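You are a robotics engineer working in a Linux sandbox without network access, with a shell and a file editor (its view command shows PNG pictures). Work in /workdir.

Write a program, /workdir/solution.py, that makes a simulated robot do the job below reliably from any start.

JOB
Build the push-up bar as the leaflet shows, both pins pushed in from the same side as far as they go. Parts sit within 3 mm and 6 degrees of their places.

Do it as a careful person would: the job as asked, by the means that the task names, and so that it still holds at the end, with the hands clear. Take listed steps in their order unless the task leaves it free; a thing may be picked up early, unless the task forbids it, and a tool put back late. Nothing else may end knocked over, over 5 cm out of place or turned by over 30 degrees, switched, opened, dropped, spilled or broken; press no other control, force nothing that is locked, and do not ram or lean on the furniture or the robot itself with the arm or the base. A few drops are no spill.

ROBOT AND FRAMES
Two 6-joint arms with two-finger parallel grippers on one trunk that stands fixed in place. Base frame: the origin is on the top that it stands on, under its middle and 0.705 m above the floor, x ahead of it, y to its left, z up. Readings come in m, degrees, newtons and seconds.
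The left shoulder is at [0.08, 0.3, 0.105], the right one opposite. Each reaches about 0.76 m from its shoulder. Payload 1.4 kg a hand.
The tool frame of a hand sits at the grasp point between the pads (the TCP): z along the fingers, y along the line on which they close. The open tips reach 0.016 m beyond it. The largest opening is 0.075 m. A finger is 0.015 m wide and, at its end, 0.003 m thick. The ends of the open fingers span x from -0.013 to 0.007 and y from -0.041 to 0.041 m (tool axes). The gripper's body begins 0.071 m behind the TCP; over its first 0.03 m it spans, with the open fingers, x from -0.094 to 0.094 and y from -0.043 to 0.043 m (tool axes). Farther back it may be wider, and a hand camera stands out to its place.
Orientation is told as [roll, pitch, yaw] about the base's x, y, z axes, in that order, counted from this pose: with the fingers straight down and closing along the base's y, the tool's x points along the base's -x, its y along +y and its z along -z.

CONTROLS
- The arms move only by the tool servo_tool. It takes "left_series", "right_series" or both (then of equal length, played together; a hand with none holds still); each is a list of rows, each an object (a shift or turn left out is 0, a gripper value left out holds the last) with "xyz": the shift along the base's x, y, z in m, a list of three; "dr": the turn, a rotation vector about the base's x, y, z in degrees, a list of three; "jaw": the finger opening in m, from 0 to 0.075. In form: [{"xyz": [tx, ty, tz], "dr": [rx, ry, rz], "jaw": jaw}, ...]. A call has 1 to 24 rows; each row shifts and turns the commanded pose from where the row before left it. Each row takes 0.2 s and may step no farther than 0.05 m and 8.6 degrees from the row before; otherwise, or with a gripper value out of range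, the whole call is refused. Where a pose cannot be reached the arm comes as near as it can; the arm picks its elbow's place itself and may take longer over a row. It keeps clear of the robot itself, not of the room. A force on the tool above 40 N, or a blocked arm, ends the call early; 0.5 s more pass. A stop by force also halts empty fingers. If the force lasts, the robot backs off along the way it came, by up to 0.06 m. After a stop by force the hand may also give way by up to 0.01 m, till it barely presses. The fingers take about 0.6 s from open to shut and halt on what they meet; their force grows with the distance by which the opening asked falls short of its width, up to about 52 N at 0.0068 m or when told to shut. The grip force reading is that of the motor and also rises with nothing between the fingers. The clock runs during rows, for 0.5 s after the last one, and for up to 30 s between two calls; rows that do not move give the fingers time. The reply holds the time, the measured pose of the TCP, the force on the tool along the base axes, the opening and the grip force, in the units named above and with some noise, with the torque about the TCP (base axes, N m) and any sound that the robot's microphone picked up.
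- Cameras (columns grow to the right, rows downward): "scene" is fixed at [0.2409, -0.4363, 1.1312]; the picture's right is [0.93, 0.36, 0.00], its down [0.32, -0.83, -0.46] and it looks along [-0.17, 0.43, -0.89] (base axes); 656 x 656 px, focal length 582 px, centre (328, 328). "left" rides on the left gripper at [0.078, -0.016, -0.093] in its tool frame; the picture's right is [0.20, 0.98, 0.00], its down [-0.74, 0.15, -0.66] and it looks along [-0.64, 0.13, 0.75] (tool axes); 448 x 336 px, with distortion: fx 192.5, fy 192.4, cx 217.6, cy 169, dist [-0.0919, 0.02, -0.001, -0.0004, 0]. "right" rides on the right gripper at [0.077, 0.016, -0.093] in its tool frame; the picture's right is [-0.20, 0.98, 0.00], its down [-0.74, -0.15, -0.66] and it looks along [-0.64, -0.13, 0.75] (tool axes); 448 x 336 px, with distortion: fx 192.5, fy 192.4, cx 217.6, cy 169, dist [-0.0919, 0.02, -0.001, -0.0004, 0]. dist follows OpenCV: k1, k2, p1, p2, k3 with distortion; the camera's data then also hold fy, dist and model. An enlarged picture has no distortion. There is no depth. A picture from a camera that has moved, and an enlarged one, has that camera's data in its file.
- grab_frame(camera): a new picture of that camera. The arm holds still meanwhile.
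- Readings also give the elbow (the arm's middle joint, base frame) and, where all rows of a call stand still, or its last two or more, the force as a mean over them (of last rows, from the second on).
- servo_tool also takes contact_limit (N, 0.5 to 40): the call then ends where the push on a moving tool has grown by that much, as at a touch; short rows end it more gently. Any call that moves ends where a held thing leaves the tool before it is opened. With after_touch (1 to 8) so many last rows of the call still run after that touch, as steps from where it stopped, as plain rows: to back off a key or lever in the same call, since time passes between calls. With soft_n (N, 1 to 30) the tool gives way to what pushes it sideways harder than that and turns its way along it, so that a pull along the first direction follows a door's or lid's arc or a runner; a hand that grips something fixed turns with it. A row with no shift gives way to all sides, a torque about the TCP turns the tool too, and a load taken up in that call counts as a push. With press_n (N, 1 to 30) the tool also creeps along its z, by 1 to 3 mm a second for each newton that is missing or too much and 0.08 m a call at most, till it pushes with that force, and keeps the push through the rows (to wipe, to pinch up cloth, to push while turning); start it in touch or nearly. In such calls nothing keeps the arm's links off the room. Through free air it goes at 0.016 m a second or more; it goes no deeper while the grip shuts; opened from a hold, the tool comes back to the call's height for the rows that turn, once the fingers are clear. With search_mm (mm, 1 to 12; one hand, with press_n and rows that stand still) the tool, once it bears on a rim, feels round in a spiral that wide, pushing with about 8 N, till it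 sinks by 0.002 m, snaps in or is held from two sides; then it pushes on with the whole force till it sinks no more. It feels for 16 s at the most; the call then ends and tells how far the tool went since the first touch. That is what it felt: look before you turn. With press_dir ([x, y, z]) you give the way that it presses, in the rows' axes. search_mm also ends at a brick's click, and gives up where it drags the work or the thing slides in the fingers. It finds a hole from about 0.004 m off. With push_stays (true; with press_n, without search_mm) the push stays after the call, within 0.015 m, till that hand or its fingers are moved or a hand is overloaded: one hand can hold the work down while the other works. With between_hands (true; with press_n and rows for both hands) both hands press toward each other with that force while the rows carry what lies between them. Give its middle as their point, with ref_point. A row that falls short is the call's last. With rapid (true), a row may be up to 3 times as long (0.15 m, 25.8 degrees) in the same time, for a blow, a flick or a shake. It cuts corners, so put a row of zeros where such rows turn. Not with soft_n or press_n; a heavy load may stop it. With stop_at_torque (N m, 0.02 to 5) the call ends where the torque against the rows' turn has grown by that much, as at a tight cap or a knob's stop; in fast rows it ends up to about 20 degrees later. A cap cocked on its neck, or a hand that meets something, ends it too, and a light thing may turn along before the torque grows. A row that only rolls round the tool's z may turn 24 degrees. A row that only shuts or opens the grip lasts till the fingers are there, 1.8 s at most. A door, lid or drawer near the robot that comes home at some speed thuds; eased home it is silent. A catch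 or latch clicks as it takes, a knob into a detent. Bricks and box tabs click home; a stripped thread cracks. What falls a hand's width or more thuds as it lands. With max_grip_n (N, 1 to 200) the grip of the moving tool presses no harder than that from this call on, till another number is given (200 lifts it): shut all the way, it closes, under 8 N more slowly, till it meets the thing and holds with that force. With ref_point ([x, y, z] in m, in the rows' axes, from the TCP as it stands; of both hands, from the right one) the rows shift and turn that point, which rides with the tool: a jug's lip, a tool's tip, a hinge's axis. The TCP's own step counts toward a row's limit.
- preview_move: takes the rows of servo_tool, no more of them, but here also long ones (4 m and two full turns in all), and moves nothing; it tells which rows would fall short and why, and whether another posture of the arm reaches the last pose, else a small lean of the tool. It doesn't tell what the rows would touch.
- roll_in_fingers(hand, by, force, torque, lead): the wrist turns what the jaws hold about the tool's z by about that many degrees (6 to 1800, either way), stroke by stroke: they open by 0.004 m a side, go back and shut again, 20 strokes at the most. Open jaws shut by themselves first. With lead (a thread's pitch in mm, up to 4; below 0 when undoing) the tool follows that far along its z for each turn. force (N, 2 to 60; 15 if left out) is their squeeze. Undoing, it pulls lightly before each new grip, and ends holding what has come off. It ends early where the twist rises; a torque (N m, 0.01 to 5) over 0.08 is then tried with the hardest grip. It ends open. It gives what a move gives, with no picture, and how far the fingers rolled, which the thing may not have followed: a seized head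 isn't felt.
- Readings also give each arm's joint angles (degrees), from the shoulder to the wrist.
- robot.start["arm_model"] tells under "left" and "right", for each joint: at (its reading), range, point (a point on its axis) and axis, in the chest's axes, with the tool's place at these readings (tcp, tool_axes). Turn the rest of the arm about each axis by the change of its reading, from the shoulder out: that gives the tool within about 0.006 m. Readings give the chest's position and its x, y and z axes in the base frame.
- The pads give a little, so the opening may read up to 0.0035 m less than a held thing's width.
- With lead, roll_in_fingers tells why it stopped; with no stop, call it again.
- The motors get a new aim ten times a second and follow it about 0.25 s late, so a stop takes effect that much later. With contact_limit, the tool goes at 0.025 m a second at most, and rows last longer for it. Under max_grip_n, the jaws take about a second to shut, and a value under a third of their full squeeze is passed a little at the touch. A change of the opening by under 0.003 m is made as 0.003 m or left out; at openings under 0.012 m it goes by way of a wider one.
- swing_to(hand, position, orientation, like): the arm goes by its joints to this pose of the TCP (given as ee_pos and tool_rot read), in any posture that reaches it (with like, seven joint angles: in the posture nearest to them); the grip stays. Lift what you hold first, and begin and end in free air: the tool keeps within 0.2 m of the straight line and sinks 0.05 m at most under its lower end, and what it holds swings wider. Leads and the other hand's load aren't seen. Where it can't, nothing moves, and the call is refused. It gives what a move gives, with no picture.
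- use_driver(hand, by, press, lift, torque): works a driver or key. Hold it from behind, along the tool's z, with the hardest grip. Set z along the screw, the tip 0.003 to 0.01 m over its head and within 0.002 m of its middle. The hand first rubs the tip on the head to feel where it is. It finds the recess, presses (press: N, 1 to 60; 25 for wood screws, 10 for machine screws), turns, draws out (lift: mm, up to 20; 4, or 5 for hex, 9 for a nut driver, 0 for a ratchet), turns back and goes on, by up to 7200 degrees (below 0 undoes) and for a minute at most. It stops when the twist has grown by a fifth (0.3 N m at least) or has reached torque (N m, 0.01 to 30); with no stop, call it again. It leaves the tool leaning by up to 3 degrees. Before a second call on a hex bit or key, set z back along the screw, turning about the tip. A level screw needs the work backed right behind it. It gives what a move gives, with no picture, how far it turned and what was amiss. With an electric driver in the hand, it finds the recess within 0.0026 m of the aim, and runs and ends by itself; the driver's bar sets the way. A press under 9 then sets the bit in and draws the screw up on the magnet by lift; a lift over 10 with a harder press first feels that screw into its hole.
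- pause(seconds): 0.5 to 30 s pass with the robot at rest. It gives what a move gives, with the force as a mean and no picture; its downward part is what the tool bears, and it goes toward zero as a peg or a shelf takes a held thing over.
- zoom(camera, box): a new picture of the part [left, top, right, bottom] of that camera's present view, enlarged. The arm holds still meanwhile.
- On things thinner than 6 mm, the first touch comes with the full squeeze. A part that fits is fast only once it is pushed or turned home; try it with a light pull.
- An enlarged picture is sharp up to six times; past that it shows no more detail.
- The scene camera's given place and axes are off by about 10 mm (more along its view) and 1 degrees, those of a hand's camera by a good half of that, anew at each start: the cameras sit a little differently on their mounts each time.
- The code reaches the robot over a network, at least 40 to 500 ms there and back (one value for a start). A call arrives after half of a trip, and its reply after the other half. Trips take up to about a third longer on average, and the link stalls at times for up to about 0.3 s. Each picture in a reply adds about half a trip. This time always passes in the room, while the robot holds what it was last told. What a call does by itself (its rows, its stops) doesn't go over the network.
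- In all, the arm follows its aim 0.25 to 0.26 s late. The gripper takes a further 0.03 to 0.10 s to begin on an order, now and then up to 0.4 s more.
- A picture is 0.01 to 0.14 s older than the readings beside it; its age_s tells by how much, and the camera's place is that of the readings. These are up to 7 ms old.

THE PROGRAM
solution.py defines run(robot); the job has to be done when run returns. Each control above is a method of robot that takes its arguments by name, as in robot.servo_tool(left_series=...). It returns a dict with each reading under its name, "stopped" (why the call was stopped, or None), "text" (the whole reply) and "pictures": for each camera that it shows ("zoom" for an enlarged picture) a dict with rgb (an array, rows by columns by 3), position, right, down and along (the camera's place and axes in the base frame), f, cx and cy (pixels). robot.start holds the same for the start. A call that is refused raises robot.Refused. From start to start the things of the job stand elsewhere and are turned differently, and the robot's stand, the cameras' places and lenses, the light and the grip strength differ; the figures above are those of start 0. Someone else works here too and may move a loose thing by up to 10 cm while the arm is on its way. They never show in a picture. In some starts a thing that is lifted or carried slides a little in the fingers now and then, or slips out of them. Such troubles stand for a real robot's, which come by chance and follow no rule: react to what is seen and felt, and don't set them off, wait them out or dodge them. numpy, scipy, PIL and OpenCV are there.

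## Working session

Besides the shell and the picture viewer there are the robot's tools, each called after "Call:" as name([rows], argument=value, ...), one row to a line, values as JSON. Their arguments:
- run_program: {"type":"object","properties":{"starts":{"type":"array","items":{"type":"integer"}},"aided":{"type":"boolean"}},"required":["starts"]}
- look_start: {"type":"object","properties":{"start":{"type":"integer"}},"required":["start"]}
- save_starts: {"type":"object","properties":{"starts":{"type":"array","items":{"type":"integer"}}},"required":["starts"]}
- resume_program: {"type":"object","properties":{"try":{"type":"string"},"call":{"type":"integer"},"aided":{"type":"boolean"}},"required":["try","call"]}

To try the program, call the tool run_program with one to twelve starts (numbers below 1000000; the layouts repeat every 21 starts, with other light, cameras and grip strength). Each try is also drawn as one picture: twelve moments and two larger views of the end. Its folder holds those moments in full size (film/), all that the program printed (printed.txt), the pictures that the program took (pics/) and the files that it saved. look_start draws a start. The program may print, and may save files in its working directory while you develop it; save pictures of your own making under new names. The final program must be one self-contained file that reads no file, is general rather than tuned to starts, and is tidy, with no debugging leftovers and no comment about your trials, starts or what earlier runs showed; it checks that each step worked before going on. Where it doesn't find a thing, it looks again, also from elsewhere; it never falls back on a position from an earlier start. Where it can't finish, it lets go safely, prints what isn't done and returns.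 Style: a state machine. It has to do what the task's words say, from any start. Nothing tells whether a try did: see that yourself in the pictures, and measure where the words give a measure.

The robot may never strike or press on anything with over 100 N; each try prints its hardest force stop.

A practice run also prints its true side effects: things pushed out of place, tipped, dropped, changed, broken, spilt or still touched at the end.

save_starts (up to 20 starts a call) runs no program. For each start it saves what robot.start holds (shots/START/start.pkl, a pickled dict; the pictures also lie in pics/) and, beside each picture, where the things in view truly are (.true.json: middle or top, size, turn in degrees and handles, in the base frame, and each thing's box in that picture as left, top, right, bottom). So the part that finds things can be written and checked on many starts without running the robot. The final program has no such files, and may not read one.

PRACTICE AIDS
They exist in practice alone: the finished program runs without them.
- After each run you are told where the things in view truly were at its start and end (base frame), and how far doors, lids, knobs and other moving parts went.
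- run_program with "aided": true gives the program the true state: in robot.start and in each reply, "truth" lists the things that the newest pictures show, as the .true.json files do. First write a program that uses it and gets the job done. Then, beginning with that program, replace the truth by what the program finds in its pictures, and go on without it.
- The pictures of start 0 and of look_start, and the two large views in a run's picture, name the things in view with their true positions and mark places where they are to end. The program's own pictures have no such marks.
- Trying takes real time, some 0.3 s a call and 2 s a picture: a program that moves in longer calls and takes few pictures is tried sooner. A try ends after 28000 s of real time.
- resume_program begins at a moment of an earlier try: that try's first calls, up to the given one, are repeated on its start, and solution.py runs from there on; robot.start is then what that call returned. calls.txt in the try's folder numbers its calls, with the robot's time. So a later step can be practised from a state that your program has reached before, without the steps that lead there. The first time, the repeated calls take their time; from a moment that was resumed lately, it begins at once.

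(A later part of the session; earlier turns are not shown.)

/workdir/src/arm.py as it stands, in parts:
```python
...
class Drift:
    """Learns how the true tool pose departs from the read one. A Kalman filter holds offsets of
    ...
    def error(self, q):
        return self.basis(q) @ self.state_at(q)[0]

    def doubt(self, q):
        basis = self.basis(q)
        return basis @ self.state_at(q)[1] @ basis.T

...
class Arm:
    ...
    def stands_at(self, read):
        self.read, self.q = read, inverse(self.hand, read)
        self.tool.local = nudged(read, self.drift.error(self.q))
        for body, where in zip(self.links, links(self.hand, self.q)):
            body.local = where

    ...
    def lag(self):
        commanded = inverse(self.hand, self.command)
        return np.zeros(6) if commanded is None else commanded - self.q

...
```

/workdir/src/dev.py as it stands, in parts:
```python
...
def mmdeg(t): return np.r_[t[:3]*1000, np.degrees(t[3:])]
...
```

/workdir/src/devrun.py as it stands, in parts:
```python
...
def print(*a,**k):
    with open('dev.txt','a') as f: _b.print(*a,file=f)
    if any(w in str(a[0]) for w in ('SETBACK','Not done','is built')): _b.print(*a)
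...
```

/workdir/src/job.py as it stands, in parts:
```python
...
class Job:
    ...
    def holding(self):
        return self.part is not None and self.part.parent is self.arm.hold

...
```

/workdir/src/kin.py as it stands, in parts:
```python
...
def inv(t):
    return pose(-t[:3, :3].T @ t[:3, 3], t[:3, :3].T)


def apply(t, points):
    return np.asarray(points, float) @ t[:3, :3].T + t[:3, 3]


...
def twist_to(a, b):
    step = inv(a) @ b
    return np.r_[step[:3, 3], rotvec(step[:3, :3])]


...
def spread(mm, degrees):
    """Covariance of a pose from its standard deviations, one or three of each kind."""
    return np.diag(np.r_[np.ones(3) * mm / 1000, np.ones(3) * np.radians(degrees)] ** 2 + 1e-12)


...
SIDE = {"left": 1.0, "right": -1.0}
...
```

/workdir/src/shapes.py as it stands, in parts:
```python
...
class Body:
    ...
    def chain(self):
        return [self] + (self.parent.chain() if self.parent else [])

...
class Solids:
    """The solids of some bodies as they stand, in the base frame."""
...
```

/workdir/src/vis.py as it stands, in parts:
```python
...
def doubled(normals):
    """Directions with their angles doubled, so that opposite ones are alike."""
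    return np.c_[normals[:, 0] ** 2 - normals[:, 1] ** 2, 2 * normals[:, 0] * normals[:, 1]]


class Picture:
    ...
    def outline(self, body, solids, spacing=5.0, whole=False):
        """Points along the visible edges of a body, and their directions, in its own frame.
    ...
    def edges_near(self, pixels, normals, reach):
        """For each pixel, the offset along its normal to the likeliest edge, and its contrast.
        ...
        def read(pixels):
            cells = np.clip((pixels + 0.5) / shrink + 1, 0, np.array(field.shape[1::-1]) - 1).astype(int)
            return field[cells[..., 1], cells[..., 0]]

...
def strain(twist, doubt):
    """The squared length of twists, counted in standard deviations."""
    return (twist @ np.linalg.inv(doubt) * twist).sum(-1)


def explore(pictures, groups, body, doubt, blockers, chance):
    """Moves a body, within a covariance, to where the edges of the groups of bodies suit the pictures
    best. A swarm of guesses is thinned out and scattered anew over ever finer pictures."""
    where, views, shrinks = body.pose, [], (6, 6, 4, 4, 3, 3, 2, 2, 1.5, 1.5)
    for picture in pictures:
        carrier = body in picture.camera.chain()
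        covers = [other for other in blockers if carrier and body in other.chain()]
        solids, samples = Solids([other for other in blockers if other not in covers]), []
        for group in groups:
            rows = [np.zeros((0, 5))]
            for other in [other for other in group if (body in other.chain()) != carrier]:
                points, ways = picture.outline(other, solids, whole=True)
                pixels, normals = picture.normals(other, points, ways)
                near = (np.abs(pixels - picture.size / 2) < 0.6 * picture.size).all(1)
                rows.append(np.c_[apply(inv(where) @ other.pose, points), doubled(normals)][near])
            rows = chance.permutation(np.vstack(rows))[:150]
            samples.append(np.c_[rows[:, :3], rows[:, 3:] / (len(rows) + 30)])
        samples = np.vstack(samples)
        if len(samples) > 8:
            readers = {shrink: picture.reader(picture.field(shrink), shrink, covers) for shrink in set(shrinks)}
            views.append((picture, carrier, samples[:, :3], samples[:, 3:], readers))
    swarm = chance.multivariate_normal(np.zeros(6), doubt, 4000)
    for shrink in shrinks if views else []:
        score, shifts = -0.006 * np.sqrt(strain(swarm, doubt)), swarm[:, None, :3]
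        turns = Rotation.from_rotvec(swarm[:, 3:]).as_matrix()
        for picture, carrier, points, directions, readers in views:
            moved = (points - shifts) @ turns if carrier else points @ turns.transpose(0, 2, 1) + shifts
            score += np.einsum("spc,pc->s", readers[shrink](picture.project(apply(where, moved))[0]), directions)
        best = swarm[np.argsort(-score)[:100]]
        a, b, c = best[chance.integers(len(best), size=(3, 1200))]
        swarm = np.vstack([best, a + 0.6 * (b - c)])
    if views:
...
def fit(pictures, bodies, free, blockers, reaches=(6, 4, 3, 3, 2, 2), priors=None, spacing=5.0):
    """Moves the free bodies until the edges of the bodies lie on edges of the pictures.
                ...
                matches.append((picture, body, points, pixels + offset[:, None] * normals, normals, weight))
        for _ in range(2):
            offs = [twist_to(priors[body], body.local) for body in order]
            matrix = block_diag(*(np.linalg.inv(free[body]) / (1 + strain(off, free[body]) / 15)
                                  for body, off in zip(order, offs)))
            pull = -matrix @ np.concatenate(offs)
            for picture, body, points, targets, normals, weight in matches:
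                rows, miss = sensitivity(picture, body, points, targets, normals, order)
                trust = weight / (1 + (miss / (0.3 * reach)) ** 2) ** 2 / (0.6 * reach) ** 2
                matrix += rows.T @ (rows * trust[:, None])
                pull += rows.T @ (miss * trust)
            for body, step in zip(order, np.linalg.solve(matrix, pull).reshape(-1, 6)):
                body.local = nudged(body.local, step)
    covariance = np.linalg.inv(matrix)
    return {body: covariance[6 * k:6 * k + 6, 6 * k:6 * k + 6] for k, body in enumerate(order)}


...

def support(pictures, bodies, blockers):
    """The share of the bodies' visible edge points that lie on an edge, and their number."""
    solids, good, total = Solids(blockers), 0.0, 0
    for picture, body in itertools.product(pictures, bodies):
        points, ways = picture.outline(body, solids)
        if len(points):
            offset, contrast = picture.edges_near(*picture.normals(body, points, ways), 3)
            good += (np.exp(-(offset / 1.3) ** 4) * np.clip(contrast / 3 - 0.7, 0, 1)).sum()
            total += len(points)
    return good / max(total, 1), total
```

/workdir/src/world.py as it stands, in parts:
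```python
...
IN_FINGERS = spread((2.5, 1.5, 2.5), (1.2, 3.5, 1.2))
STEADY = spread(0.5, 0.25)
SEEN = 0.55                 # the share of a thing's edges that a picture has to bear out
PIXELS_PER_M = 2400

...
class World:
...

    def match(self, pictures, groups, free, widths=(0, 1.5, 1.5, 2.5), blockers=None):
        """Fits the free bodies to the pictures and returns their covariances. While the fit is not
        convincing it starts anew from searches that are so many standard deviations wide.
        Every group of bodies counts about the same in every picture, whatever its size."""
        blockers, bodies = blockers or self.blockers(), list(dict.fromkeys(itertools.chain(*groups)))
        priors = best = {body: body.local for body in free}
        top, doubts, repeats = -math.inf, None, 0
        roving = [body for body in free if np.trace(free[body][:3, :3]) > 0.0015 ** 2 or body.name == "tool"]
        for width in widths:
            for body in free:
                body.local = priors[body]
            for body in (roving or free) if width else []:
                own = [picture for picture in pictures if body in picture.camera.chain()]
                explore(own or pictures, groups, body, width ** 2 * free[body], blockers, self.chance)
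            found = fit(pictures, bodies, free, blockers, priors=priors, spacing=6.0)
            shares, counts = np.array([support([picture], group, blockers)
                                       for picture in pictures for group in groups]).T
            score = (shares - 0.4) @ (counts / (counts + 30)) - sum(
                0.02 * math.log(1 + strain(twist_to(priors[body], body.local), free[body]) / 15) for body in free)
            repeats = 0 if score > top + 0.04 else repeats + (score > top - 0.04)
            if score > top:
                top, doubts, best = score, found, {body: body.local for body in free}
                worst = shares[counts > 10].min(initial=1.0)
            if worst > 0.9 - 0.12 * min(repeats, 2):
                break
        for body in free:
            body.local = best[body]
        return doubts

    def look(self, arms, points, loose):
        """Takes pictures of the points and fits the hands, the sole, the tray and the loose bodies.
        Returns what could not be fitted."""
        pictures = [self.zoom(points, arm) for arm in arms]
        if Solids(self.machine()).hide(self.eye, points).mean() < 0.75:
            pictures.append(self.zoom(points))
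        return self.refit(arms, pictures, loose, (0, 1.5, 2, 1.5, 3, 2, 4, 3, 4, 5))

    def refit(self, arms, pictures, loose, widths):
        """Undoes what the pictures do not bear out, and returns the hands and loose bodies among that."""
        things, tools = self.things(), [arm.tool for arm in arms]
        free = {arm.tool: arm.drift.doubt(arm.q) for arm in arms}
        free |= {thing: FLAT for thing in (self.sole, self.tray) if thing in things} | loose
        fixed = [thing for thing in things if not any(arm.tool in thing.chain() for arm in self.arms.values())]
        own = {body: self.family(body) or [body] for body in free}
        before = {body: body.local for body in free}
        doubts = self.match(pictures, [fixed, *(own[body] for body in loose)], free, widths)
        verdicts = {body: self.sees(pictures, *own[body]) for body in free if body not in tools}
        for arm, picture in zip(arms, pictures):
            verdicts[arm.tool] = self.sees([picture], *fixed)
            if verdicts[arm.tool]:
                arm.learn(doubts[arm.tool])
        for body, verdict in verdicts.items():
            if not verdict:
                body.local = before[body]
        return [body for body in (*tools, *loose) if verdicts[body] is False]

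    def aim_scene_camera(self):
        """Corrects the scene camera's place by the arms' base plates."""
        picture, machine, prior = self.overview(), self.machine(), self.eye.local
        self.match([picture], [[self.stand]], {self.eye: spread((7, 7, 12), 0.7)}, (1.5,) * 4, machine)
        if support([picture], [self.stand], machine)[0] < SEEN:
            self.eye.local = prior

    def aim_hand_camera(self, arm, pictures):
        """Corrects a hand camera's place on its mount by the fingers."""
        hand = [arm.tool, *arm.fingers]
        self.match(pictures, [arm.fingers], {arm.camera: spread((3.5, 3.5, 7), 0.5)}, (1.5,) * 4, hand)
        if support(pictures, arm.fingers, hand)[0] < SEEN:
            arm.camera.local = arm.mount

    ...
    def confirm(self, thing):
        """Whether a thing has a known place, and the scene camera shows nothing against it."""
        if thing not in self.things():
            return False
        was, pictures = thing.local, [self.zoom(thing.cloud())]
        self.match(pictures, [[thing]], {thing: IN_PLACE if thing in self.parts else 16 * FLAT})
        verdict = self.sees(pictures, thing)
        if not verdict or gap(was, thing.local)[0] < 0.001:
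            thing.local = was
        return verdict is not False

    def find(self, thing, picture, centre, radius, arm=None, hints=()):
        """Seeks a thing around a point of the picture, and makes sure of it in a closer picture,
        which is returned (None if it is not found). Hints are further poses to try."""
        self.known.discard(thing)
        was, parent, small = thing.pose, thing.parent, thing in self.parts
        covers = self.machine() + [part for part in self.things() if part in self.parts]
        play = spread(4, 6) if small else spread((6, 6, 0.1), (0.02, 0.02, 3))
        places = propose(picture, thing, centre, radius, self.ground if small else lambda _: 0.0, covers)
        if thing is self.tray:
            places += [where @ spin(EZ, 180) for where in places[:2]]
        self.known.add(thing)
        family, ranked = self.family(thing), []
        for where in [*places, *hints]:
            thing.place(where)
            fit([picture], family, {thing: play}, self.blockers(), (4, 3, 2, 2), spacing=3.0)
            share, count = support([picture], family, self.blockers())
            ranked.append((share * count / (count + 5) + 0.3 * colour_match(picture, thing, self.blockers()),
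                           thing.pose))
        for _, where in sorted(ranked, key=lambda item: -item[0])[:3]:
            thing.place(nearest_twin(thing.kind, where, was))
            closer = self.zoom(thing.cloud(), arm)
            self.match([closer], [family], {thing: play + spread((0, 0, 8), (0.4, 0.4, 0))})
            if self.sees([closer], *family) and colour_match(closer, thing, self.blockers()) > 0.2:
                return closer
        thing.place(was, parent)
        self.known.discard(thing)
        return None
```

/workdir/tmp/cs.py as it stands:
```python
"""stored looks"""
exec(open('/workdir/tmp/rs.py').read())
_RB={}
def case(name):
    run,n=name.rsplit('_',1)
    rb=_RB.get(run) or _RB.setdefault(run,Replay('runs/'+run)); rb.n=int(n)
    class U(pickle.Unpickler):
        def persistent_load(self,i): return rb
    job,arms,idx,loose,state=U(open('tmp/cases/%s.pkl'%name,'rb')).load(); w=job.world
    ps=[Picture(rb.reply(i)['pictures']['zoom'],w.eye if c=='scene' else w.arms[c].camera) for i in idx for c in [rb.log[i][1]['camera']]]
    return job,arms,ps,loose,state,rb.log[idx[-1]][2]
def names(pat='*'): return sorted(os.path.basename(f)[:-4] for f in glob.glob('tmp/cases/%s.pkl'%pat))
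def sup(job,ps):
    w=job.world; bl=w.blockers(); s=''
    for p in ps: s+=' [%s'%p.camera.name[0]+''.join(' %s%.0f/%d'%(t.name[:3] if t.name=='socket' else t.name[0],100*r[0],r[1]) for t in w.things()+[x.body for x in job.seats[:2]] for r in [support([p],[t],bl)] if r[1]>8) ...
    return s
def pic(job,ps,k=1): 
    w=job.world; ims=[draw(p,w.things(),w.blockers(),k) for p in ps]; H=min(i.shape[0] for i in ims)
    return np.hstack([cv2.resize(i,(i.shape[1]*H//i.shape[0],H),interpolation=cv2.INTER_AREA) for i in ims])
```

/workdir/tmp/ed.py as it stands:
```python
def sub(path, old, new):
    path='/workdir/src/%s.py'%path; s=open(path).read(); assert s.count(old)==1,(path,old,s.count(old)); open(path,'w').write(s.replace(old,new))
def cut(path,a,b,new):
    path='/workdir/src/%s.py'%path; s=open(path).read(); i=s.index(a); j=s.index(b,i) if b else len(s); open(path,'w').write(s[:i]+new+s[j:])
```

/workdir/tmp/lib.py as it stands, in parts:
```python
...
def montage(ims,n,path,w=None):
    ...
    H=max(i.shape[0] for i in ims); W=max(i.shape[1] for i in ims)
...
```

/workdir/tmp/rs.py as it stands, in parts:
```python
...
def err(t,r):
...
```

```bash
cd /workdir; cat > tmp/e.py <<'E'
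exec(open('/workdir/tmp/ed.py').read())
sub('vis','''def explore(pictures, groups, body, doubt, blockers, chance):
    """Moves a body, within a covariance, to where the edges of the groups of bodies suit the pictures
    best. A swarm of guesses is thinned out and scattered anew over ever finer pictures."""''','''def say(ways):
    """Weights for the edge points of a body, which give each of its three directions about the same say."""
    axes = np.abs(ways).argmax(1)
    return 1 / (np.bincount(axes, minlength=3)[axes] + 15.0)


def explore(pictures, bodies, body, doubt, blockers, chance):
    """Moves a body, within a covariance, to where the edges of the bodies suit the pictures best.
    A swarm of guesses is thinned out and scattered anew over ever finer pictures."""''')
cut('vis','        solids, samples = Solids([other for other in blockers if other not in covers]), []','            readers = {','''        solids, samples = Solids([other for other in blockers if other not in covers]), np.zeros((0, 6))
        for other in [other for other in bodies if (body in other.chain()) != carrier]:
            points, ways = picture.outline(other, solids, whole=True)
            pixels, normals = picture.normals(other, points, ways)
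            near = (np.abs(pixels - picture.size / 2) < 0.6 * picture.size).all(1)
            points = apply(inv(where) @ other.pose, points[near])
            samples = np.vstack([samples, np.c_[points, doubled(normals[near]), say(ways[near])]])
        if len(samples) > 8:
            weights = samples[:, 5]
            samples = samples[np.searchsorted(np.cumsum(weights) / weights.sum(), (np.arange(150) + 0.5) / 150)]
''')
sub('vis','samples[:, :3], samples[:, 3:], readers))','samples[:, :3], samples[:, 3:5] * weights.sum() / 150, readers))')
sub('vis','-0.006 * np.sqrt','-0.01 * np.sqrt')
sub('vis',' ** 2 / (0.6 * reach) ** 2',' ** 2')
cut('vis','def support(',None,'''def evidence(pictures, bodies, blockers):
    """For every visible edge point of the bodies, how surely it lies on an edge, and its weight."""
    solids, rows = Solids(blockers), [np.zeros((0, 2))]
    for picture, body in itertools.product(pictures, bodies):
        points, ways = picture.outline(body, solids)
        if len(points):
            offset, contrast = picture.edges_near(*picture.normals(body, points, ways), 3)
            rows.append(np.c_[np.exp(-(offset / 1.3) ** 4) * np.clip(contrast / 3 - 0.7, 0, 1), say(ways)])
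    return np.vstack(rows).T


def support(pictures, bodies, blockers):
    """The share of the bodies' visible edge points that lie on an edge, and their number."""
    hits = evidence(pictures, bodies, blockers)[0]
    return hits.sum() / max(len(hits), 1), len(hits)
''')
cut('world','    def match(','    def look(','''    def match(self, pictures, bodies, free, widths=(0, 1.5, 1.5, 2.5), blockers=None):
        """Fits the free bodies so that the bodies suit the pictures, and returns their covariances.
        Until the fit is convincing it starts anew from searches of these widths, in standard deviations."""
        blockers = blockers or self.blockers()
        priors = best = {body: body.local for body in free}
        leeway = {body: doubt + SURPRISE * (body.name == "tool") for body, doubt in free.items()}
        roving = [body for body in free if np.trace(leeway[body][:3, :3]) > 0.0015 ** 2] or free
        top, repeats = -math.inf, 0
        for width in widths:
            for body in free:
                body.local = priors[body]
            for body in roving if width else []:
                own = [picture for picture in pictures if body in picture.camera.chain()]
                explore(own or pictures, bodies, body, width ** 2 * leeway[body], blockers, self.chance)
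            found = fit(pictures, bodies, free, blockers, priors=priors, spacing=6.0)
            hits, weights = evidence(pictures, bodies, blockers)
            score = (hits - 0.4) @ weights - 0.03 * sum(
                math.log(1 + strain(twist_to(priors[body], body.local), free[body]) / 15) for body in free)
            repeats = 0 if score > top + 0.03 * weights.sum() else repeats + (score > top - 0.03 * weights.sum())
            if score > top:
                top, doubts, best = score, found, {body: body.local for body in free}
                share = hits @ weights / max(weights.sum(), 1e-9)
            if share > 0.92 - 0.07 * min(repeats, 4):
                break
        for body in free:
            body.local = best[body]
        return doubts

''')
sub('world','STEADY = spread(0.5, 0.25)\n','STEADY = spread(0.5, 0.25)\nSURPRISE = spread(3, 0.8)   # how far a hand is sought beyond what is known of its error\n')
sub('world','''        doubts = self.match(pictures, [fixed, *(own[body] for body in loose)], free, widths)
''','''        bodies = list(dict.fromkeys(itertools.chain(fixed, *(own[body] for body in loose))))
        doubts = self.match(pictures, bodies, free, widths)
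''')
sub('world','[[self.stand]]','[self.stand]'); sub('world','[arm.fingers], {','arm.fingers, {'); sub('world','[[thing]]','[thing]'); sub('world','[closer], [family],','[closer], family,')
E
python tmp/e.py
cat > tmp/c3.py <<'E'
exec(open('/workdir/tmp/cs.py').read())
ims=[]
for nm in ['016_start3_022','016_start3_025','016_start3_028','016_start3_050','016_start3_052','016_start3_106','016_start3_110','016_start5_032','016_start5_045']:
  for k in range(4):
    job,arms,ps,loose,state,r=case(nm); w=job.world; a=arms[0]; w.chance=np.random.default_rng(k)
    if 'start3' in nm and k<2: a.drift=Drift(a.hand); a.stands_at(a.read)
    t0=time.process_time(); m=w.refit(arms,ps,loose,(0, 1.5, 2, 1.5, 3, 2, 4, 3, 4, 5))
    print(nm,sup(job,ps[:1]),mmdeg(twist_to(a.read,a.tool.local)).round(1),[b.name for b in m],(err(job.part,r)-err(w.sole,r)).round(1),'%.1fs'%(time.process_time()-t0))
E
python tmp/c3.py
```

```text
016_start3_022  [l s99/58 t78/123 u81/99 u81/19 g88/72 soc100/19] [  4.3 -14.3 -25.6   6.8  -2.3  -6.7] [] [ 0.1  1.  -0.7] 0.8s
016_start3_022  [l s99/58 t77/123 u80/99 u80/19 g88/72 soc100/19] [  4.3 -14.3 -25.7   6.8  -2.3  -6.7] [] [ 0.1  1.  -0.7] 0.8s
016_start3_022  [l s99/58 t79/123 u81/99 u80/19 g89/72 soc100/19] [  4.3 -14.3 -25.7   6.8  -2.3  -6.7] [] [ 0.1  1.  -0.7] 0.8s
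016_start3_022  [l s98/58 t78/124 u81/99 u81/19 g87/72 soc100/19] [  4.3 -14.4 -25.6   6.8  -2.3  -6.7] [] [ 0.1  1.  -0.7] 0.8s
016_start3_025  [l s100/108 t83/90 u83/63 u87/26 g77/59 soc99/17] [  7.9 -16.9  -9.    5.3  -6.   -5.7] [] [ 0.1  0.9 -0.6] 0.8s
016_start3_025  [l s99/106 t82/90 u83/63 u87/26 g76/59 soc99/17] [  7.9 -16.9  -9.    5.3  -6.   -5.7] [] [ 0.1  1.  -0.6] 0.8s
016_start3_025  [l s100/108 t83/90 u83/63 u87/26 g77/59 soc99/17] [  7.9 -16.9  -9.    5.3  -6.   -5.7] [] [ 0.1  0.9 -0.6] 0.8s
016_start3_025  [l s100/106 t83/90 u83/63 u87/26 g77/59 soc99/17] [  7.9 -16.9  -9.    5.3  -6.   -5.7] [] [ 0.1  0.9 -0.6] 0.8s
016_start3_028  [l t67/172 u82/177 u56/56 g79/156 p84/13] [  8.   -9.7 -11.4   6.4  -4.6  -6.9] [] [ 0.2  1.7 -1.1] 2.0s
016_start3_028  [l t65/172 u80/179 u73/57 g78/155 p72/16 p40/9] [  6.8  -9.6 -10.8   6.6  -4.4  -6.6] [] [ 0.   1.  -0.2] 2.0s
016_start3_028  [l t64/173 u82/179 u74/57 g78/155 p73/15] [  6.8  -9.8 -11.2   6.4  -4.3  -6.6] [] [ 0.1  0.9 -0. ] 2.0s
016_start3_028  [l t65/173 u82/179 u74/56 g78/155 p71/15] [  6.8  -9.7 -11.1   6.5  -4.3  -6.6] [] [ 0.1  1.  -0.1] 2.1s
016_start3_050  [l s98/86 u92/103 soc98/21] [-20.8   8.5   5.6  -5.3   2.   -1.6] [] [3.2 0.4 2.5] 0.5s
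016_start3_050  [l s97/85 u92/103 soc98/22] [-20.6   8.9   5.1  -5.    1.8  -1.6] [] [3.7 0.3 2.8] 0.5s
016_start3_050  [l s87/86 u92/104 soc84/24] [-18.7  10.9   1.6  -3.4   0.5  -1.7] [] [7.2 0.  5. ] 0.8s
016_start3_050  [l s86/86 u93/104 soc83/24] [-18.6  10.9   1.5  -3.4   0.5  -1.7] [] [7.4 0.1 5.1] 0.8s
016_start3_052  [l s98/81 u94/104 soc90/15] [-22.4   7.1   6.7  -5.9   2.   -1.7] [] [2.5 0.7 2.2] 0.5s
016_start3_052  [l s98/81 u94/104 soc91/15] [-22.4   7.1   6.7  -5.9   2.1  -1.7] [] [2.5 0.7 2.2] 0.5s
016_start3_052  [l s93/79 u94/104 soc77/15] [-21.4   8.4   5.   -4.9   1.4  -1.8] [] [4.1 0.5 3.2] 0.5s
016_start3_052  [l s94/79 u94/104 soc82/15] [-21.5   8.1   5.2  -5.1   1.5  -1.7] [] [3.8 0.7 3.1] 0.8s
016_start3_106  [l s98/76 u91/102 soc86/13] [-21.7   7.5   8.2  -5.4   2.4  -1.3] [] [3.2 1.1 3. ] 0.9s
016_start3_106  [l s98/76 u91/102 soc86/13] [-21.7   7.6   8.2  -5.4   2.4  -1.3] [] [3.2 1.1 3. ] 0.9s
016_start3_106  [l s96/75 u91/102 soc86/14] [-21.1   7.5   7.2  -5.3   1.9  -1.2] [] [4.1 1.6 3.6] 0.5s
016_start3_106  [l s96/75 u91/102 soc86/14] [-21.1   7.5   7.2  -5.3   1.9  -1.2] [] [4.1 1.6 3.6] 0.5s
016_start3_110  [l s91/72 u92/84] [ 9.4  9.4 -9.8 -2.8  2.4 -2.8] [] [34.3 16.2  2.4] 0.8s
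016_start3_110  [l s91/72 u92/84] [ 9.4  9.4 -9.8 -2.8  2.4 -2.8] [] [34.3 16.2  2.4] 0.8s
016_start3_110  [l s100/69 u92/84] [-20.6   7.3   7.2  -5.5   2.2  -1.1] [] [3.4 1.2 1.9] 0.1s
016_start3_110  [l s100/69 u92/84] [-20.6   7.3   7.2  -5.5   2.2  -1.1] [] [3.4 1.2 1.9] 0.1s
016_start5_032  [l s99/74 u96/100 soc94/10] [31.1 -9.2 -4.   2.6  5.3 -2.5] [] [-1.   0.6  0.9] 0.5s
016_start5_032  [l s99/73 u96/100 soc94/10] [31.2 -9.3 -4.1  2.6  5.2 -2.5] [] [-1.   0.7  0.9] 0.5s
016_start5_032  [l s99/73 u96/100 soc94/10] [31.2 -9.3 -4.1  2.6  5.2 -2.5] [] [-0.9  0.8  1. ] 0.5s
016_start5_032  [l s99/73 u96/100 soc94/10] [31.2 -9.3 -4.1  2.6  5.2 -2.5] [] [-0.9  0.7  0.9] 0.5s
016_start5_045  [l s75/78 u94/149 soc37/23] [14.2 -9.5  5.4  2.4  4.7 -2.2] ['socket'] [-17.9 -10.    0.5] 1.5s
016_start5_045  [l s74/79 u94/149 soc35/23] [14.2 -9.5  5.4  2.4  4.7 -2.2] ['socket'] [-17.9 -10.    0.5] 1.5s
016_start5_045  [l s75/78 u94/149 soc36/23] [14.2 -9.5  5.4  2.4  4.7 -2.2] ['socket'] [-17.9 -10.    0.5] 1.4s
016_start5_045  [l s76/78 u94/149 soc37/23] [14.2 -9.5  5.4  2.4  4.7 -2.2] ['socket'] [-17.9 -10.    0.5] 1.4s
```

```bash
cd /workdir; cat > tmp/c6.py <<'E'
exec(open('/workdir/tmp/cs.py').read())
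for run in sys.argv[1:]:
    drifts={h:Drift(h) for h in SIDE}; out=[]
    for nm in names(run+'_*'):
        job,arms,ps,loose,state,r=case(nm); w=job.world
        for h,a in w.arms.items(): a.drift=drifts[h]; a.stands_at(a.read)
        pre=[(a.drift.error(a.q),a.drift.doubt(a.q)) for a in arms]
        t0=time.process_time(); m=w.refit(arms,ps,loose,(0, 1.5, 2, 1.5, 3, 2, 4, 3, 4, 5)); s=''
        for a,(e,D) in zip(arms,pre):
            x=twist_to(a.read,a.tool.local); s+=' %s %s inn %s chi %.0f'%(a.hand[0],mmdeg(x).round(0),mmdeg(x-e).round(0),strain(x-e,D))
            out.append((nm,a.hand,a.q,x,a.lag(),state))
        o=job.target.offset(job.part) if job.holding() else (0,0)
        print(nm[-3:],state[:3],job.part.name[:3],s,[b.name for b in m] or '',(err(job.part,r)-err(w.sole,r)).round(1),'%.1f'%(o[0]*1e3),'%.1fs'%(time.process_time()-t0),flush=True)
    pickle.dump(out,open('tmp/drift_%s.pkl'%run,'wb'))
E
(python tmp/c6.py 016_start3 016_start5 016_start0 > tmp/o1 2>&1 &  python tmp/c6.py 016_start2 015_start1 > tmp/o2 2>&1; wait); sed -E 's/ +/ /g; s/\. / /g; s/\.\]/]/g' tmp/o1 | awk 'NR<=20 || NR>=44' | cut -c1-200
```

```text
022 FET upr l [ 4 -14 -26 7 -2 -7] inn [ 4 -14 -26 7 -2 -7] chi 18 [ 0.1 1 -0.6] 0.0 0.7s
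025 FET upr l [ 8 -17 -9 5 -6 -6] inn [ 4 -9 7 0 -0 -0] chi 12 [ 0.1 1 -0.7] 0.0 0.7s
028 FET upr l [ 8 -11 -12 6 -5 -7] inn [2 2 1 0 0 0] chi 5 [ 0.2 1.2 -0.7] 0.0 1.4s
042 FET upr l [ 7 -11 -12 6 -4 -7] inn [-1 0 0 -0 0 0] chi 2 [ 0.2 0.7 -0 ] 0.0 1.6s
044 FET upr l [ 5 -10 -10 6 -5 -7] inn [-0 2 1 -0 -0 -0] chi 3 [-0 0.1 2.5] 0.0 3.5s
050 CAR upr l [-21 8 6 -6 2 -1] inn [-2 4 7 -0 1 -0] chi 5 [3.1 1 2.3] 34.0 0.1s
052 ENT upr l [-22 7 7 -6 2 -2] inn [-1 -1 2 -0 0 -0] chi 4 [2.3 1 2.1] 20.0 0.1s
055 ENT upr l [-22 8 6 -6 2 -2] inn [ 0 1 -0 -0 0 -0] chi 1 [2.1 0.9 2 ] 19.8 0.1s
057 ENT upr l [-23 7 6 -6 2 -2] inn [-1 -0 -0 -0 -0 0] chi 2 [2.7 0.7 2 ] 19.7 0.1s
060 ENT upr l [-23 7 7 -6 2 -2] inn [-0 0 0 -0 0 0] chi 0 [3 0.6 2.2] 19.9 0.1s
062 ENT upr l [-23 7 7 -6 2 -2] inn [-0 -0 -0 -0 -0 -0] chi 0 [2.1 0.1 1.8] 19.4 0.1s
065 ENT upr l [-22 8 7 -6 2 -2] inn [ 1 1 0 -0 0 -0] chi 3 [2 0.9 1.8] 19.4 0.1s
068 ENT upr l [-21 7 7 -6 2 -2] inn [ 1 -0 0 0 0 -0] chi 1 [1.8 0.2 1.8] 19.5 0.1s
071 ENT upr l [-22 7 7 -6 2 -2] inn [-1 -0 0 0 -0 0] chi 1 [3.1 0.8 2.1] 19.8 0.1s
074 ENT upr l [-22 7 7 -6 2 -2] inn [-0 -0 -0 -0 -0 0] chi 1 [ 2 -0 1.7] 19.3 0.1s
076 ENT upr l [-22 7 7 -6 2 -1] inn [-0 -0 -0 0 -0 0] chi 0 [2.4 0.5 1.6] 19.1 0.1s
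090 CAR upr l [-22 7 7 -6 3 -2] inn [ 0 0 -0 -0 0 0] chi 0 [1.9 0.7 1.8] 32.7 0.1s
092 ENT upr l [-23 7 7 -6 2 -1] inn [-1 -1 1 0 -0 0] chi 2 [2.5 0.4 2 ] 19.4 0.1s
095 ENT upr l [-23 7 8 -6 2 -1] inn [-0 -0 0 0 0 0] chi 0 [2.9 0.8 1.8] 19.3 0.1s
097 ENT upr l [-23 7 8 -6 2 -1] inn [-0 0 -0 -0 -0 -0] chi 0 [2.5 0.9 1.6] 18.9 0.1s
185 CAR upr l [-20 8 9 -6 3 -1] inn [ 1 1 -0 -0 0 0] chi 2 [1.8 1 1.9] 48.0 0.1s
187 ENT upr l [-20 8 9 -6 3 -1] inn [-0 -0 0 -0 -0 -0] chi 0 [2.5 1.2 1.7] 17.8 0.4s
189 ENT upr l [-20 7 8 -6 3 -1] inn [-0 -0 -0 0 -0 0] chi 0 [1.4 0.6 1.7] 8.9 0.1s
191 PUS upr l [-20 8 9 -6 3 -1] inn [-0 0 0 0 -0 0] chi 0 [2.5 0.9 1.3] 2.5 0.1s
193 PUS upr l [-20 8 8 -6 3 -1] inn [-0 0 -0 0 -0 0] chi 0 [2.9 1 1.4] 2.5 0.1s
195 PUS upr l [-20 8 8 -6 3 -1] inn [ 0 0 -0 -0 0 -0] chi 0 [2.3 0.8 1.3] 2.4 0.1s
022 FET upr l [-12 10 13 -5 -2 1] inn [-12 10 13 -5 -2 1] chi 4 [ 0.1 1 -0.6] 0.0 0.7s
024 FET upr l [-17 4 11 -4 -3 2] inn [-6 -3 -1 1 -1 -0] chi 12 [ 0.5 2.2 -0.1] 0.0 1.2s
026 FET upr l [-13 7 10 -4 -3 2] inn [ 4 1 -0 0 0 0] chi 10 [-0.5 1.7 -0.1] 0.0 1.6s
032 CAR upr l [31 -9 -4 3 5 -3] inn [15 0 -5 1 1 -1] chi 6 [-1 0.6 0.9] 38.0 0.4s
045 CAR upr l [31 -9 -5 3 5 -3] inn [ 0 1 -1 0 -0 -0] chi 1 [-0.8 0.6 0.5] 44.5 0.4s
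061 FET upr l [-9 6 9 -5 -2 2] inn [-2 -3 -2 0 -0 -0] chi 2 [ 0.1 0.6 -0.2] 0.0 0.9s
063 FET upr l [-7 5 8 -5 -1 2] inn [ 1 -2 -0 0 0 0] chi 3 [ 0.1 1 -0 ] 0.0 0.8s
069 CAR upr l [32 -9 -5 3 5 -3] inn [ 2 -0 -0 0 0 -0] chi 1 [0.4 0.4 0.8] 38.8 0.4s
022 FET upr l [4 1 1 0 1 1] inn [4 1 1 0 1 1] chi 0 [ 0.4 0.1 -0.5] 0.0 0.7s
025 FET upr l [ 5 1 -0 0 1 1] inn [ 1 -1 -1 -0 0 0] chi 2 [ 0 -0.1 -0.1] 0.0 1.3s
028 FET upr l [ 3 1 -0 0 1 1] inn [-2 1 0 0 -0 -0] chi 4 [ 0.2 -0 0.2] 0.0 1.3s
034 CAR upr l [ 4 -1 2 1 -0 0] inn [ 5 1 -1 -0 0 -0] chi 1 [ 0.1 -0.6 0.7] 41.9 0.4s
036 ENT upr l [ 5 -1 3 1 -0 0] inn [ 1 -0 1 0 -0 0] chi 1 [ 0.3 -0.3 1 ] 17.1 0.4s
039 ENT upr l [ 5 -1 3 1 -0 0] inn [ 0 -0 -0 -0 -0 0] chi 0 [ 0.1 -0.1 0.5] 20.6 0.1s
041 ENT upr l [ 5 -1 3 1 -0 0] inn [-0 0 -0 -0 -0 0] chi 0 [0.7 0.1 1 ] 7.1 0.8s
043 PUS upr l [ 5 -1 3 1 -0 0] inn [-0 -0 0 -0 -0 0] chi 0 [ 0.4 -0.1 1 ] 1.1 0.1s
047 REL upr l [ 3 -2 3 1 -1 0] inn [-1 -1 1 0 -0 -0] chi 2 [ 1.1 -0.6 0.9] 0.0 0.1s
051 FET upr l [ 4 -0 -1 0 1 1] inn [ 0 -1 -0 -0 0 0] chi 1 [-0.5 -0.3 0.3] 0.0 0.7s
054 FET upr l [ 3 -1 -1 1 1 1] inn [-0 -0 -0 0 0 -0] chi 1 [-0.5 -0.3 0.3] 0.0 0.7s
060 CAR upr l [ 1 -0 -0 0 -1 0] inn [ 1 0 -1 -0 -0 -0] chi 1 [-0.1 0.4 0.9] 42.1 0.1s
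062 ENT upr l [ 1 -1 -0 -0 -2 0] inn [-0 -1 -0 -0 -0 0] chi 1 [0.2 0.3 0.5] 19.6 0.1s
064 ENT upr l [ 1 -1 -0 -0 -2 0] inn [ 0 -0 -0 -0 -0 0] chi 0 [0.5 0.4 0.9] 10.1 0.1s
066 PUS upr l [ 1 -1 -1 -0 -2 0] inn [-0 -0 -0 -0 -0 0] chi 0 [0.3 1.4 1.4] 1.6 0.1s
068 PUS upr l [ 1 -1 -1 -0 -2 0] inn [-0 -0 -0 -0 -0 0] chi 0 [0.2 1.4 1.3] 1.5 0.1s
070 PUS upr l [ 1 -1 -1 -0 -2 0] inn [-0 0 -0 -0 -0 -0] chi 0 [0.2 1.4 1.4] 1.6 0.1s
083 CAR upr l [ 2 -1 -0 -0 -2 0] inn [ 1 0 0 -0 -0 -0] chi 1 [0.7 1.2 0.8] 43.0 0.5s
085 ENT upr l [ 2 -1 -1 -0 -2 0] inn [-0 -0 -0 -0 -0 -0] chi 0 [0.7 1.4 0.8] 22.1 0.1s
088 ENT upr l [ 1 -1 -0 -0 -2 0] inn [-0 -0 1 0 -0 0] chi 1 [0.7 1 1.7] 20.9 0.1s
091 ENT upr l [ 2 -1 -0 -0 -2 0] inn [ 0 0 0 -0 -0 0] chi 0 [0 1.4 1 ] 22.3 0.1s
093 ENT upr l [ 2 -1 -0 -0 -2 0] inn [-0 -0 -0 -0 -0 -0] chi 0 [-0.1 0.5 0.2] 8.3 0.1s
095 PUS upr l [ 1 -2 -0 -0 -2 0] inn [-1 -0 -0 0 -0 0] chi 2 [-0.2 1.6 1.4] 1.6 0.1s
097 PUS upr l [ 1 -1 -0 -0 -2 0] inn [ 1 0 -0 -0 -0 -0] chi 1 [-0.3 1.2 1 ] 1.2 0.1s
102 REL upr l [-1 -1 1 -0 -1 1] inn [-2 -0 1 0 1 0] chi 8 [-0.6 -0.3 0.4] 0.0 0.7s
107 FET gri l [4 1 1 0 1 1] inn [ 2 -0 1 -0 -0 0] chi 1 [ 0.3 0.6 -0.9] 0.0 1.2s
110 FET gri l [3 0 1 0 1 1] inn [-0 -1 -0 0 0 -0] chi 1 [ 0.4 0.6 -1 ] 0.0 1.2s
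117 CAR gri l [ 2 -2 2 0 -1 0] inn [ 0 -1 -0 -0 0 -0] chi 1 [-0.3 -0.4 0.2] 63.3 0.7s
120 ENT gri l [ 2 -3 2 1 -1 0] inn [ 0 -0 0 0 0 -0] chi 1 [ 0.2 -0 -0.2] 42.0 0.7s
124 ENT gri l [ 2 -3 2 1 -1 0] inn [ 0 -0 -0 -0 -0 -0] chi 0 [-0.4 0 -0.3] 43.3 0.7s
127 ENT gri l [ 2 -3 2 1 -1 0] inn [-0 -0 -0 -0 0 0] chi 0 [ 0.4 -0.8 -0 ] 29.0 5.0s
130 PUS gri l [ 4 -4 9 2 -3 -0] inn [ 1 -1 8 1 -2 -0] chi 188 ['socket'] [-0.7 -1.1 -5.8] 23.1 1.8s
144 CAR gri l [ 2 -3 4 1 -1 0] inn [-1 1 -5 -1 1 0] chi 29 [-0.7 -0.9 -2.2] 65.7 1.2s
147 ENT gri l [ 2 -4 3 1 -1 0] inn [-1 -1 -0 0 0 0] chi 2 [-0.6 -0.7 0.1] 44.9 0.7s
151 ENT gri l [ 2 -3 3 1 -1 0] inn [ 0 1 -0 -0 0 -0] chi 1 [-0.5 -0.5 -1.4] 42.7 0.6s
155 ENT gri l [ 2 -3 3 1 -1 0] inn [-0 -0 -0 0 0 0] chi 0 [-0.9 -0.2 -1.3] 43.8 0.7s
158 ENT gri l [ 2 -3 3 1 -1 0] inn [ 0 -0 -0 -0 0 -0] chi 0 [ 0 -0.5 -0.6] 31.7 0.7s
161 PUS gri l [ 1 -4 2 1 -1 1] inn [-1 -1 -1 -0 0 0] chi 7 [ 0 -0.3 -0.5] 24.2 1.3s
164 PUS gri l [ 2 -3 2 1 -1 1] inn [ 1 1 -0 -0 -0 0] chi 5 [-0 -0.9 -0.2] 11.9 0.7s
167 PUS gri l [ 2 -3 2 1 -1 1] inn [ 0 0 1 0 -0 0] chi 1 [-0.1 -0.4 0.2] 0.3 0.7s
172 REL gri l [-1 -4 3 1 -1 1] inn [-2 -1 1 0 0 0] chi 4 [-0.3 -0.4 0.1] 0.0 1.3s
176 FET pin l [-4 -3 4 1 -2 1] inn [-4 -1 1 0 -1 -0] chi 3 [ 0.7 1.8 -1.5] 0.0 2.5s
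179 FET pin l [-4 -2 4 0 -2 1] inn [-1 0 0 -0 -0 0] chi 1 [ 0.5 0.9 -0.1] 0.0 2.4s
185 CAR pin l [-2 -1 -0 0 -2 1] inn [ 0 -0 0 0 -0 0] chi 1 [ 1.5 -0.5 -1.3] 26.4 2.8s
188 LAY pin l [-2 -1 -1 0 -2 1] inn [-0 -0 -0 0 0 0] chi 1 [ 1.5 -0 -0.8] 8.7 1.6s
194 REL pin l [-2 0 0 0 -2 1] inn [ 0 1 1 -0 -0 -0] chi 1 [ 1.7 -0.1 -0.1] 0.0 1.1s
198 FET pin l [-0 0 -0 -1 1 0] inn [-3 -2 1 -0 -0 -0] chi 2 [ 2.3 0 -0.6] 0.0 1.6s
201 FET pin l [ 0 1 -1 -1 1 1] inn [ 0 1 -0 0 -0 0] chi 2 [ 2.4 0.4 -0.9] 0.0 2.2s
211 CAR pin l [ 0 5 -3 0 1 0] inn [-1 3 -1 -0 -0 -0] chi 2 [-0.4 0.6 1.6] 81.7 1.2s
214 ENT pin l [ 0 6 -3 0 1 0] inn [-0 1 1 -0 0 -0] chi 1 [-0.3 0.5 1.2] 61.2 1.7s
218 ENT pin l [ 1 6 -3 1 1 0] inn [ 0 -0 0 0 0 -0] chi 1 [0.2 0.2 1 ] 61.0 5.0s
222 ENT pin l [ 1 6 -2 0 1 0] inn [-0 0 0 -0 -0 0] chi 0 [-0.5 0.9 1.4] 61.4 3.3s
225 ENT pin l [-3 9 -9 2 3 -2] inn [-4 3 -7 2 2 -2] chi 363 ['socket', 'sole'] [4.7 1.8 2.6] 54.3 5.2s
229 ENT pin l [ 2 5 -7 1 1 1] inn [ 5 -3 2 -1 -2 2] chi 340 [-0.5 0.4 0.6] 55.8 2.3s
233 ENT pin l [ 1 5 -8 1 1 0] inn [-0 -0 -1 -0 0 -0] chi 3 [1.9 4 6.1] 59.8 2.2s
236 ENT pin l [ 2 5 -8 1 1 0] inn [ 1 -0 -1 -0 -0 -0] chi 2 [2.1 4.6 6.6] 46.9 1.6s
239 PUS pin l [ 1 6 -1 0 0 1] inn [-1 1 6 -1 -0 0] chi 55 [-0.2 -0.3 -0.7] 33.6 1.2s
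242 PUS pin l [ 1 6 -2 0 0 0] inn [-0 -0 -0 0 -0 -0] chi 0 [-0.6 0.3 0.9] 19.5 5.0s
245 PUS pin l [ 1 6 -2 0 0 0] inn [-0 0 0 -0 -0 -0] chi 0 [0.1 0.3 0.5] 5.8 0.7s
248 PUS pin l [ 1 6 -2 0 1 0] inn [-0 -0 0 -0 0 -0] chi 1 [-0.7 -0.5 -0.6] -0.1 4.9s
253 REL pin l [3 2 0 0 0 1] inn [ 2 -2 2 -0 0 0] chi 11 [-0.3 -0.7 0.1] 0.0 1.2s
257 FET pin l [-4 -1 4 0 -2 1] inn [ 1 0 1 -0 -0 -0] chi 1 [0.2 0 0 ] 0.0 0.1s
260 FET pin l [-5 -1 5 -0 -2 1] inn [ 0 -1 1 -0 -0 0] chi 1 [ 0.1 -0.1 0.1] 0.0 0.1s
266 CAR pin l [-1 2 -0 -1 -2 1] inn [-0 1 1 -0 0 0] chi 1 [ 0.9 -0.2 -0.4] 23.3 1.7s
269 LAY pin l [-1 1 -0 -1 -2 1] inn [-0 -1 0 0 -0 0] chi 4 [ 0.1 -0.4 -0.4] 9.3 2.2s
275 REL pin l [-2 2 -0 -1 -2 1] inn [-0 1 -0 -0 0 0] chi 2 [ 0.9 0.4 -0.4] 0.0 1.2s
279 FET pin l [ 0 1 1 -0 1 1] inn [-1 0 1 -0 -0 -0] chi 1 [ 1.2 0.5 -0.2] 0.0 1.1s
282 FET pin l [ 1 1 -0 -0 1 1] inn [ 0 -0 -1 0 -0 0] chi 3 [1 0.1 0.1] 0.0 1.2s
289 CAR pin r [-2 5 -6 0 -1 -0] inn [-2 5 -6 0 -1 -0] chi 1 [-1.5 0.8 0.3] 80.5 0.6s
292 CAR pin l [-0 1 -1 0 0 0] inn [-1 -1 0 -1 0 -0] chi 4 r [-1 5 -6 0 -2 -0] inn [ 1 0 -0 0 -0 0] chi 1 [-0.9 -1 1.2] 82.0 8.0s
296 ENT pin l [ 1 2 -1 1 -0 0] inn [ 1 2 1 0 -0 0] chi 6 r [-0 6 -6 0 -2 -0] inn [ 0 0 -0 -0 0 -0] chi 1 [-0.6 -0.3 0.8] 60.5 2.8s
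301 ENT pin l [ 1 2 -1 1 -0 0] inn [ 0 -0 -0 0 -0 0] chi 1 r [ 0 6 -6 0 -2 -0] inn [ 1 0 0 -0 0 -0] chi 2 [-0.8 -0.4 0.4] 61.1 1.9s
305 ENT pin l [ 1 -0 0 1 0 1] inn [ 0 -2 1 0 0 0] chi 15 r [ 1 6 -6 0 -2 -0] inn [ 0 0 0 -0 0 0] chi 1 [ 0.3 -0.6 0.8] 49.5 1.9s
309 PUS pin l [1 0 0 1 0 1] inn [-0 0 -0 0 -0 0] chi 1 r [ 1 6 -5 0 -2 -0] inn [ 0 0 0 -0 0 -0] chi 0 [-0.1 -0 0.8] 36.8 2.2s
313 PUS pin l [ 1 -0 1 1 0 1] inn [ 0 -0 0 -0 -0 0] chi 1 r [ 1 6 -5 0 -2 -0] inn [ 0 0 0 -0 0 -0] chi 0 [-0.4 -0.2 0.1] 23.3 2.3s
317 PUS pin l [ 2 -1 0 1 0 1] inn [ 0 -0 -0 -0 0 -0] chi 1 r [ 1 7 -5 0 -2 -0] inn [ 0 0 0 0 0 -0] chi 0 [-0.6 -0.1 0.2] 10.3 2.1s
321 PUS pin l [ 2 -0 -0 1 0 1] inn [-0 0 -0 -0 -0 -0] chi 1 r [ 2 7 -5 0 -2 -0] inn [ 0 0 0 -0 -0 0] chi 1 [-0.6 -0.1 -0.2] 0.2 2.3s
327 REL pin l [ 1 -1 -0 1 -0 1] inn [-0 -1 -0 -0 -0 0] chi 2 r [ 2 7 -5 0 -2 -0] inn [ 0 0 -0 -0 0 -0] chi 1 [-0.6 -0.6 0.3] 0.0 2.1s
```

```bash
cd /workdir; cat > tmp/c7.py <<'E'
exec(open('/workdir/tmp/cs.py').read())
ims=[]
for nm in sys.argv[1:]:
    job,arms,ps,loose,state,r=case(nm); w=job.world; a=arms[0]; e0=a.drift.error(a.q); b4={b:b.local for b in [*loose,w.sole]}
    m=w.refit(arms,ps,loose,(0, 1.5, 2, 1.5, 3, 2, 4, 3, 4, 5))
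    print(nm,sup(job,ps),mmdeg(a.drift.error(a.q)-e0).round(1),[b.name for b in m],(err(job.part,r)-err(w.sole,r)).round(1),[(b.name,mmdeg(twist_to(b4[b],b.local)).round(1)) for b in b4])
    print('   truth',[(o['name'][:8],o['centre'],{k:v for k,v in o.items() if k in('turn','tilt','lean')}) for o in r['truth'] if any(x in o['name'] for x in('sole','upright','bar'))])
    ims.append(pic(job,ps,2))
montage(ims,1,'tmp/g.jpg',1300)
E
python tmp/c7.py 016_start0_130 016_start0_225 016_start0_233; grep -A3 "#130\|#225\|#233" runs/016_start0/dev.txt | cut -c1-250
```

```text
016_start0_130  [l s100/37 u75/10 u57/201 g80/141] [s s87/303 t95/122 u34/160 u88/68 g64/149] [ 0.8 -1.4  8.1  1.1 -1.9 -0.4] ['socket'] [-1.3 -1.4 -6.6] [('hold', array([-0.2, -0.8, -0.7,  0.1, -2.5,  0.3])), ('socket', array([0., 0., 0., 0., 0., 0.])), ('socket', array([-0.2,  0. ,  0.3, -0.2,  0. , -0.2])), ('sole', array([ 0. , -0.1,  0. , -0. , -0. , -0. ]))]
   truth [('bar sole', [0.178, -0.058, 0.012], {'tilt': 0}), ('grip bar', [0.175, -0.059, 0.12], {'tilt': 3}), ('bar upri', [0.106, -0.136, 0.067], {'tilt': 2}), ('bar upri', [0.249, 0.02, 0.066], {'tilt': 0}), ('bar tray', [0.41, 0.211, 0.014], {'tilt': 0})]
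016_start0_225  [l s40/48 u18/117 g21/85 p96/73] [s s84/189 u30/244 g28/161 p61/59] [0. 0. 0. 0. 0. 0.] ['tool', 'socket', 'sole'] [-0.5  0.2  1.3] [('hold', array([-0.6,  0.3,  1. , -0. ,  1.3, -0.4])), ('socket', array([0., 0., 0., 0., 0., 0.])), ('sole', array([0., 0., 0., 0., 0., 0.]))]
   truth [('bar sole', [0.178, -0.058, 0.012], {'tilt': 0}), ('grip bar', [0.176, -0.056, 0.103], {'tilt': 2}), ('bar upri', [0.105, -0.134, 0.067], {'tilt': 3}), ('bar upri', [0.249, 0.02, 0.066], {'tilt': 0})]
016_start0_233  [l s100/52 u74/84 g100/47 p96/89] [s s85/207 u86/249 g94/162 p64/69] [ 0.1 -0.1 -0.2 -0.   0.1  0. ] [] [-0.4  0.3  0.9] [('hold', array([ 0. ,  0. ,  0. , -0. , -0.6,  0.1])), ('socket', array([-0.3,  0.2,  0.1, -0.2,  0.1, -0.4])), ('sole', array([-0.1,  0.1,  0. ,  0. ,  0. ,  0. ]))]
   truth [('bar sole', [0.178, -0.058, 0.012], {'tilt': 0}), ('grip bar', [0.178, -0.058, 0.102], {'tilt': 0}), ('bar upri', [0.107, -0.135, 0.066], {'tilt': 0}), ('bar upri', [0.249, 0.02, 0.066], {'tilt': 0})]
   #130 [l s97/37 u73/122 g75/174] [s s87/294 t95/116 u66/161 u89/66 g90/142] dL(-1.0 -1.0 -0.2 0.0 -0.0 -0.0) dhold(-0.8 -0.2 0.1 -0.2 -2.2 0.0) 2s
      short 24.6 aside 6.1 turned 3.3 (-5.9 0.8) w35.2
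  SETBACK #130 Setback the grip bar does not go home
RECOVER #130 t=189
SURVEY #131 t=193
   confirm#140 pin True (0.1 -1.3 -0.2 0.1 -0.2 -0.0)
   [('sole', '(178.2 -58.5 24.0)', 47.8), ('tray', '(410.8 211.1 0.1)', 33.1)] [True, True, False, False, False]  ERRsol(0.2 -0.5 1.5) ERRgri(1.3 -0.5 0.4)
--
   #225 [l s40/48 u18/117 g21/85 p98/74] [s s84/189 u30/243 g28/161 p56/60] ERRupr(2.5 -2.2 -1.2) ERRgri(2.2 -2.5 -1.1) MISSING tool,socket,sole 2s
   #225 [l s100/52 u60/98 g27/67 p98/86] [s s84/189 u90/257 g32/142 p66/70] dhold(0.2 0.0 -0.3 -0.0 -1.1 0.1) dsock(-0.4 0.4 1.7 -3.1 0.1 -0.2) ERRgri(2.0 -2.5 -1.1) 4s
      short 55.9 aside 3.4 turned 2.3 (0.8 -3.3) w16.6
   #229 [l s97/48 u82/115 g79/66 p95/82] [s s82/192 u86/242 g94/161 p61/66] dhold(0.0 -0.1 0.0 0.0 1.4 -0.2) 0s
      short 55.5 aside 3.4 turned 2.3 (1.1 3.2) w16.6
   #233 [l s100/52 u74/84 g100/47 p94/88] [s s85/207 u86/248 g94/161 p67/69] dhold(0.1 -0.0 -0.3 -0.0 -1.4 0.2) 1s
      short 60.6 aside 1.4 turned 1.4 (-0.7 -1.2) w16.6
   #236 [l s100/48 u74/113 g81/92 p95/67] [s s79/179 u84/245 g95/160 p66/55] 2s
      short 48.1 aside 0.8 turned 0.3 (-0.8 -0.2) w16.6
```

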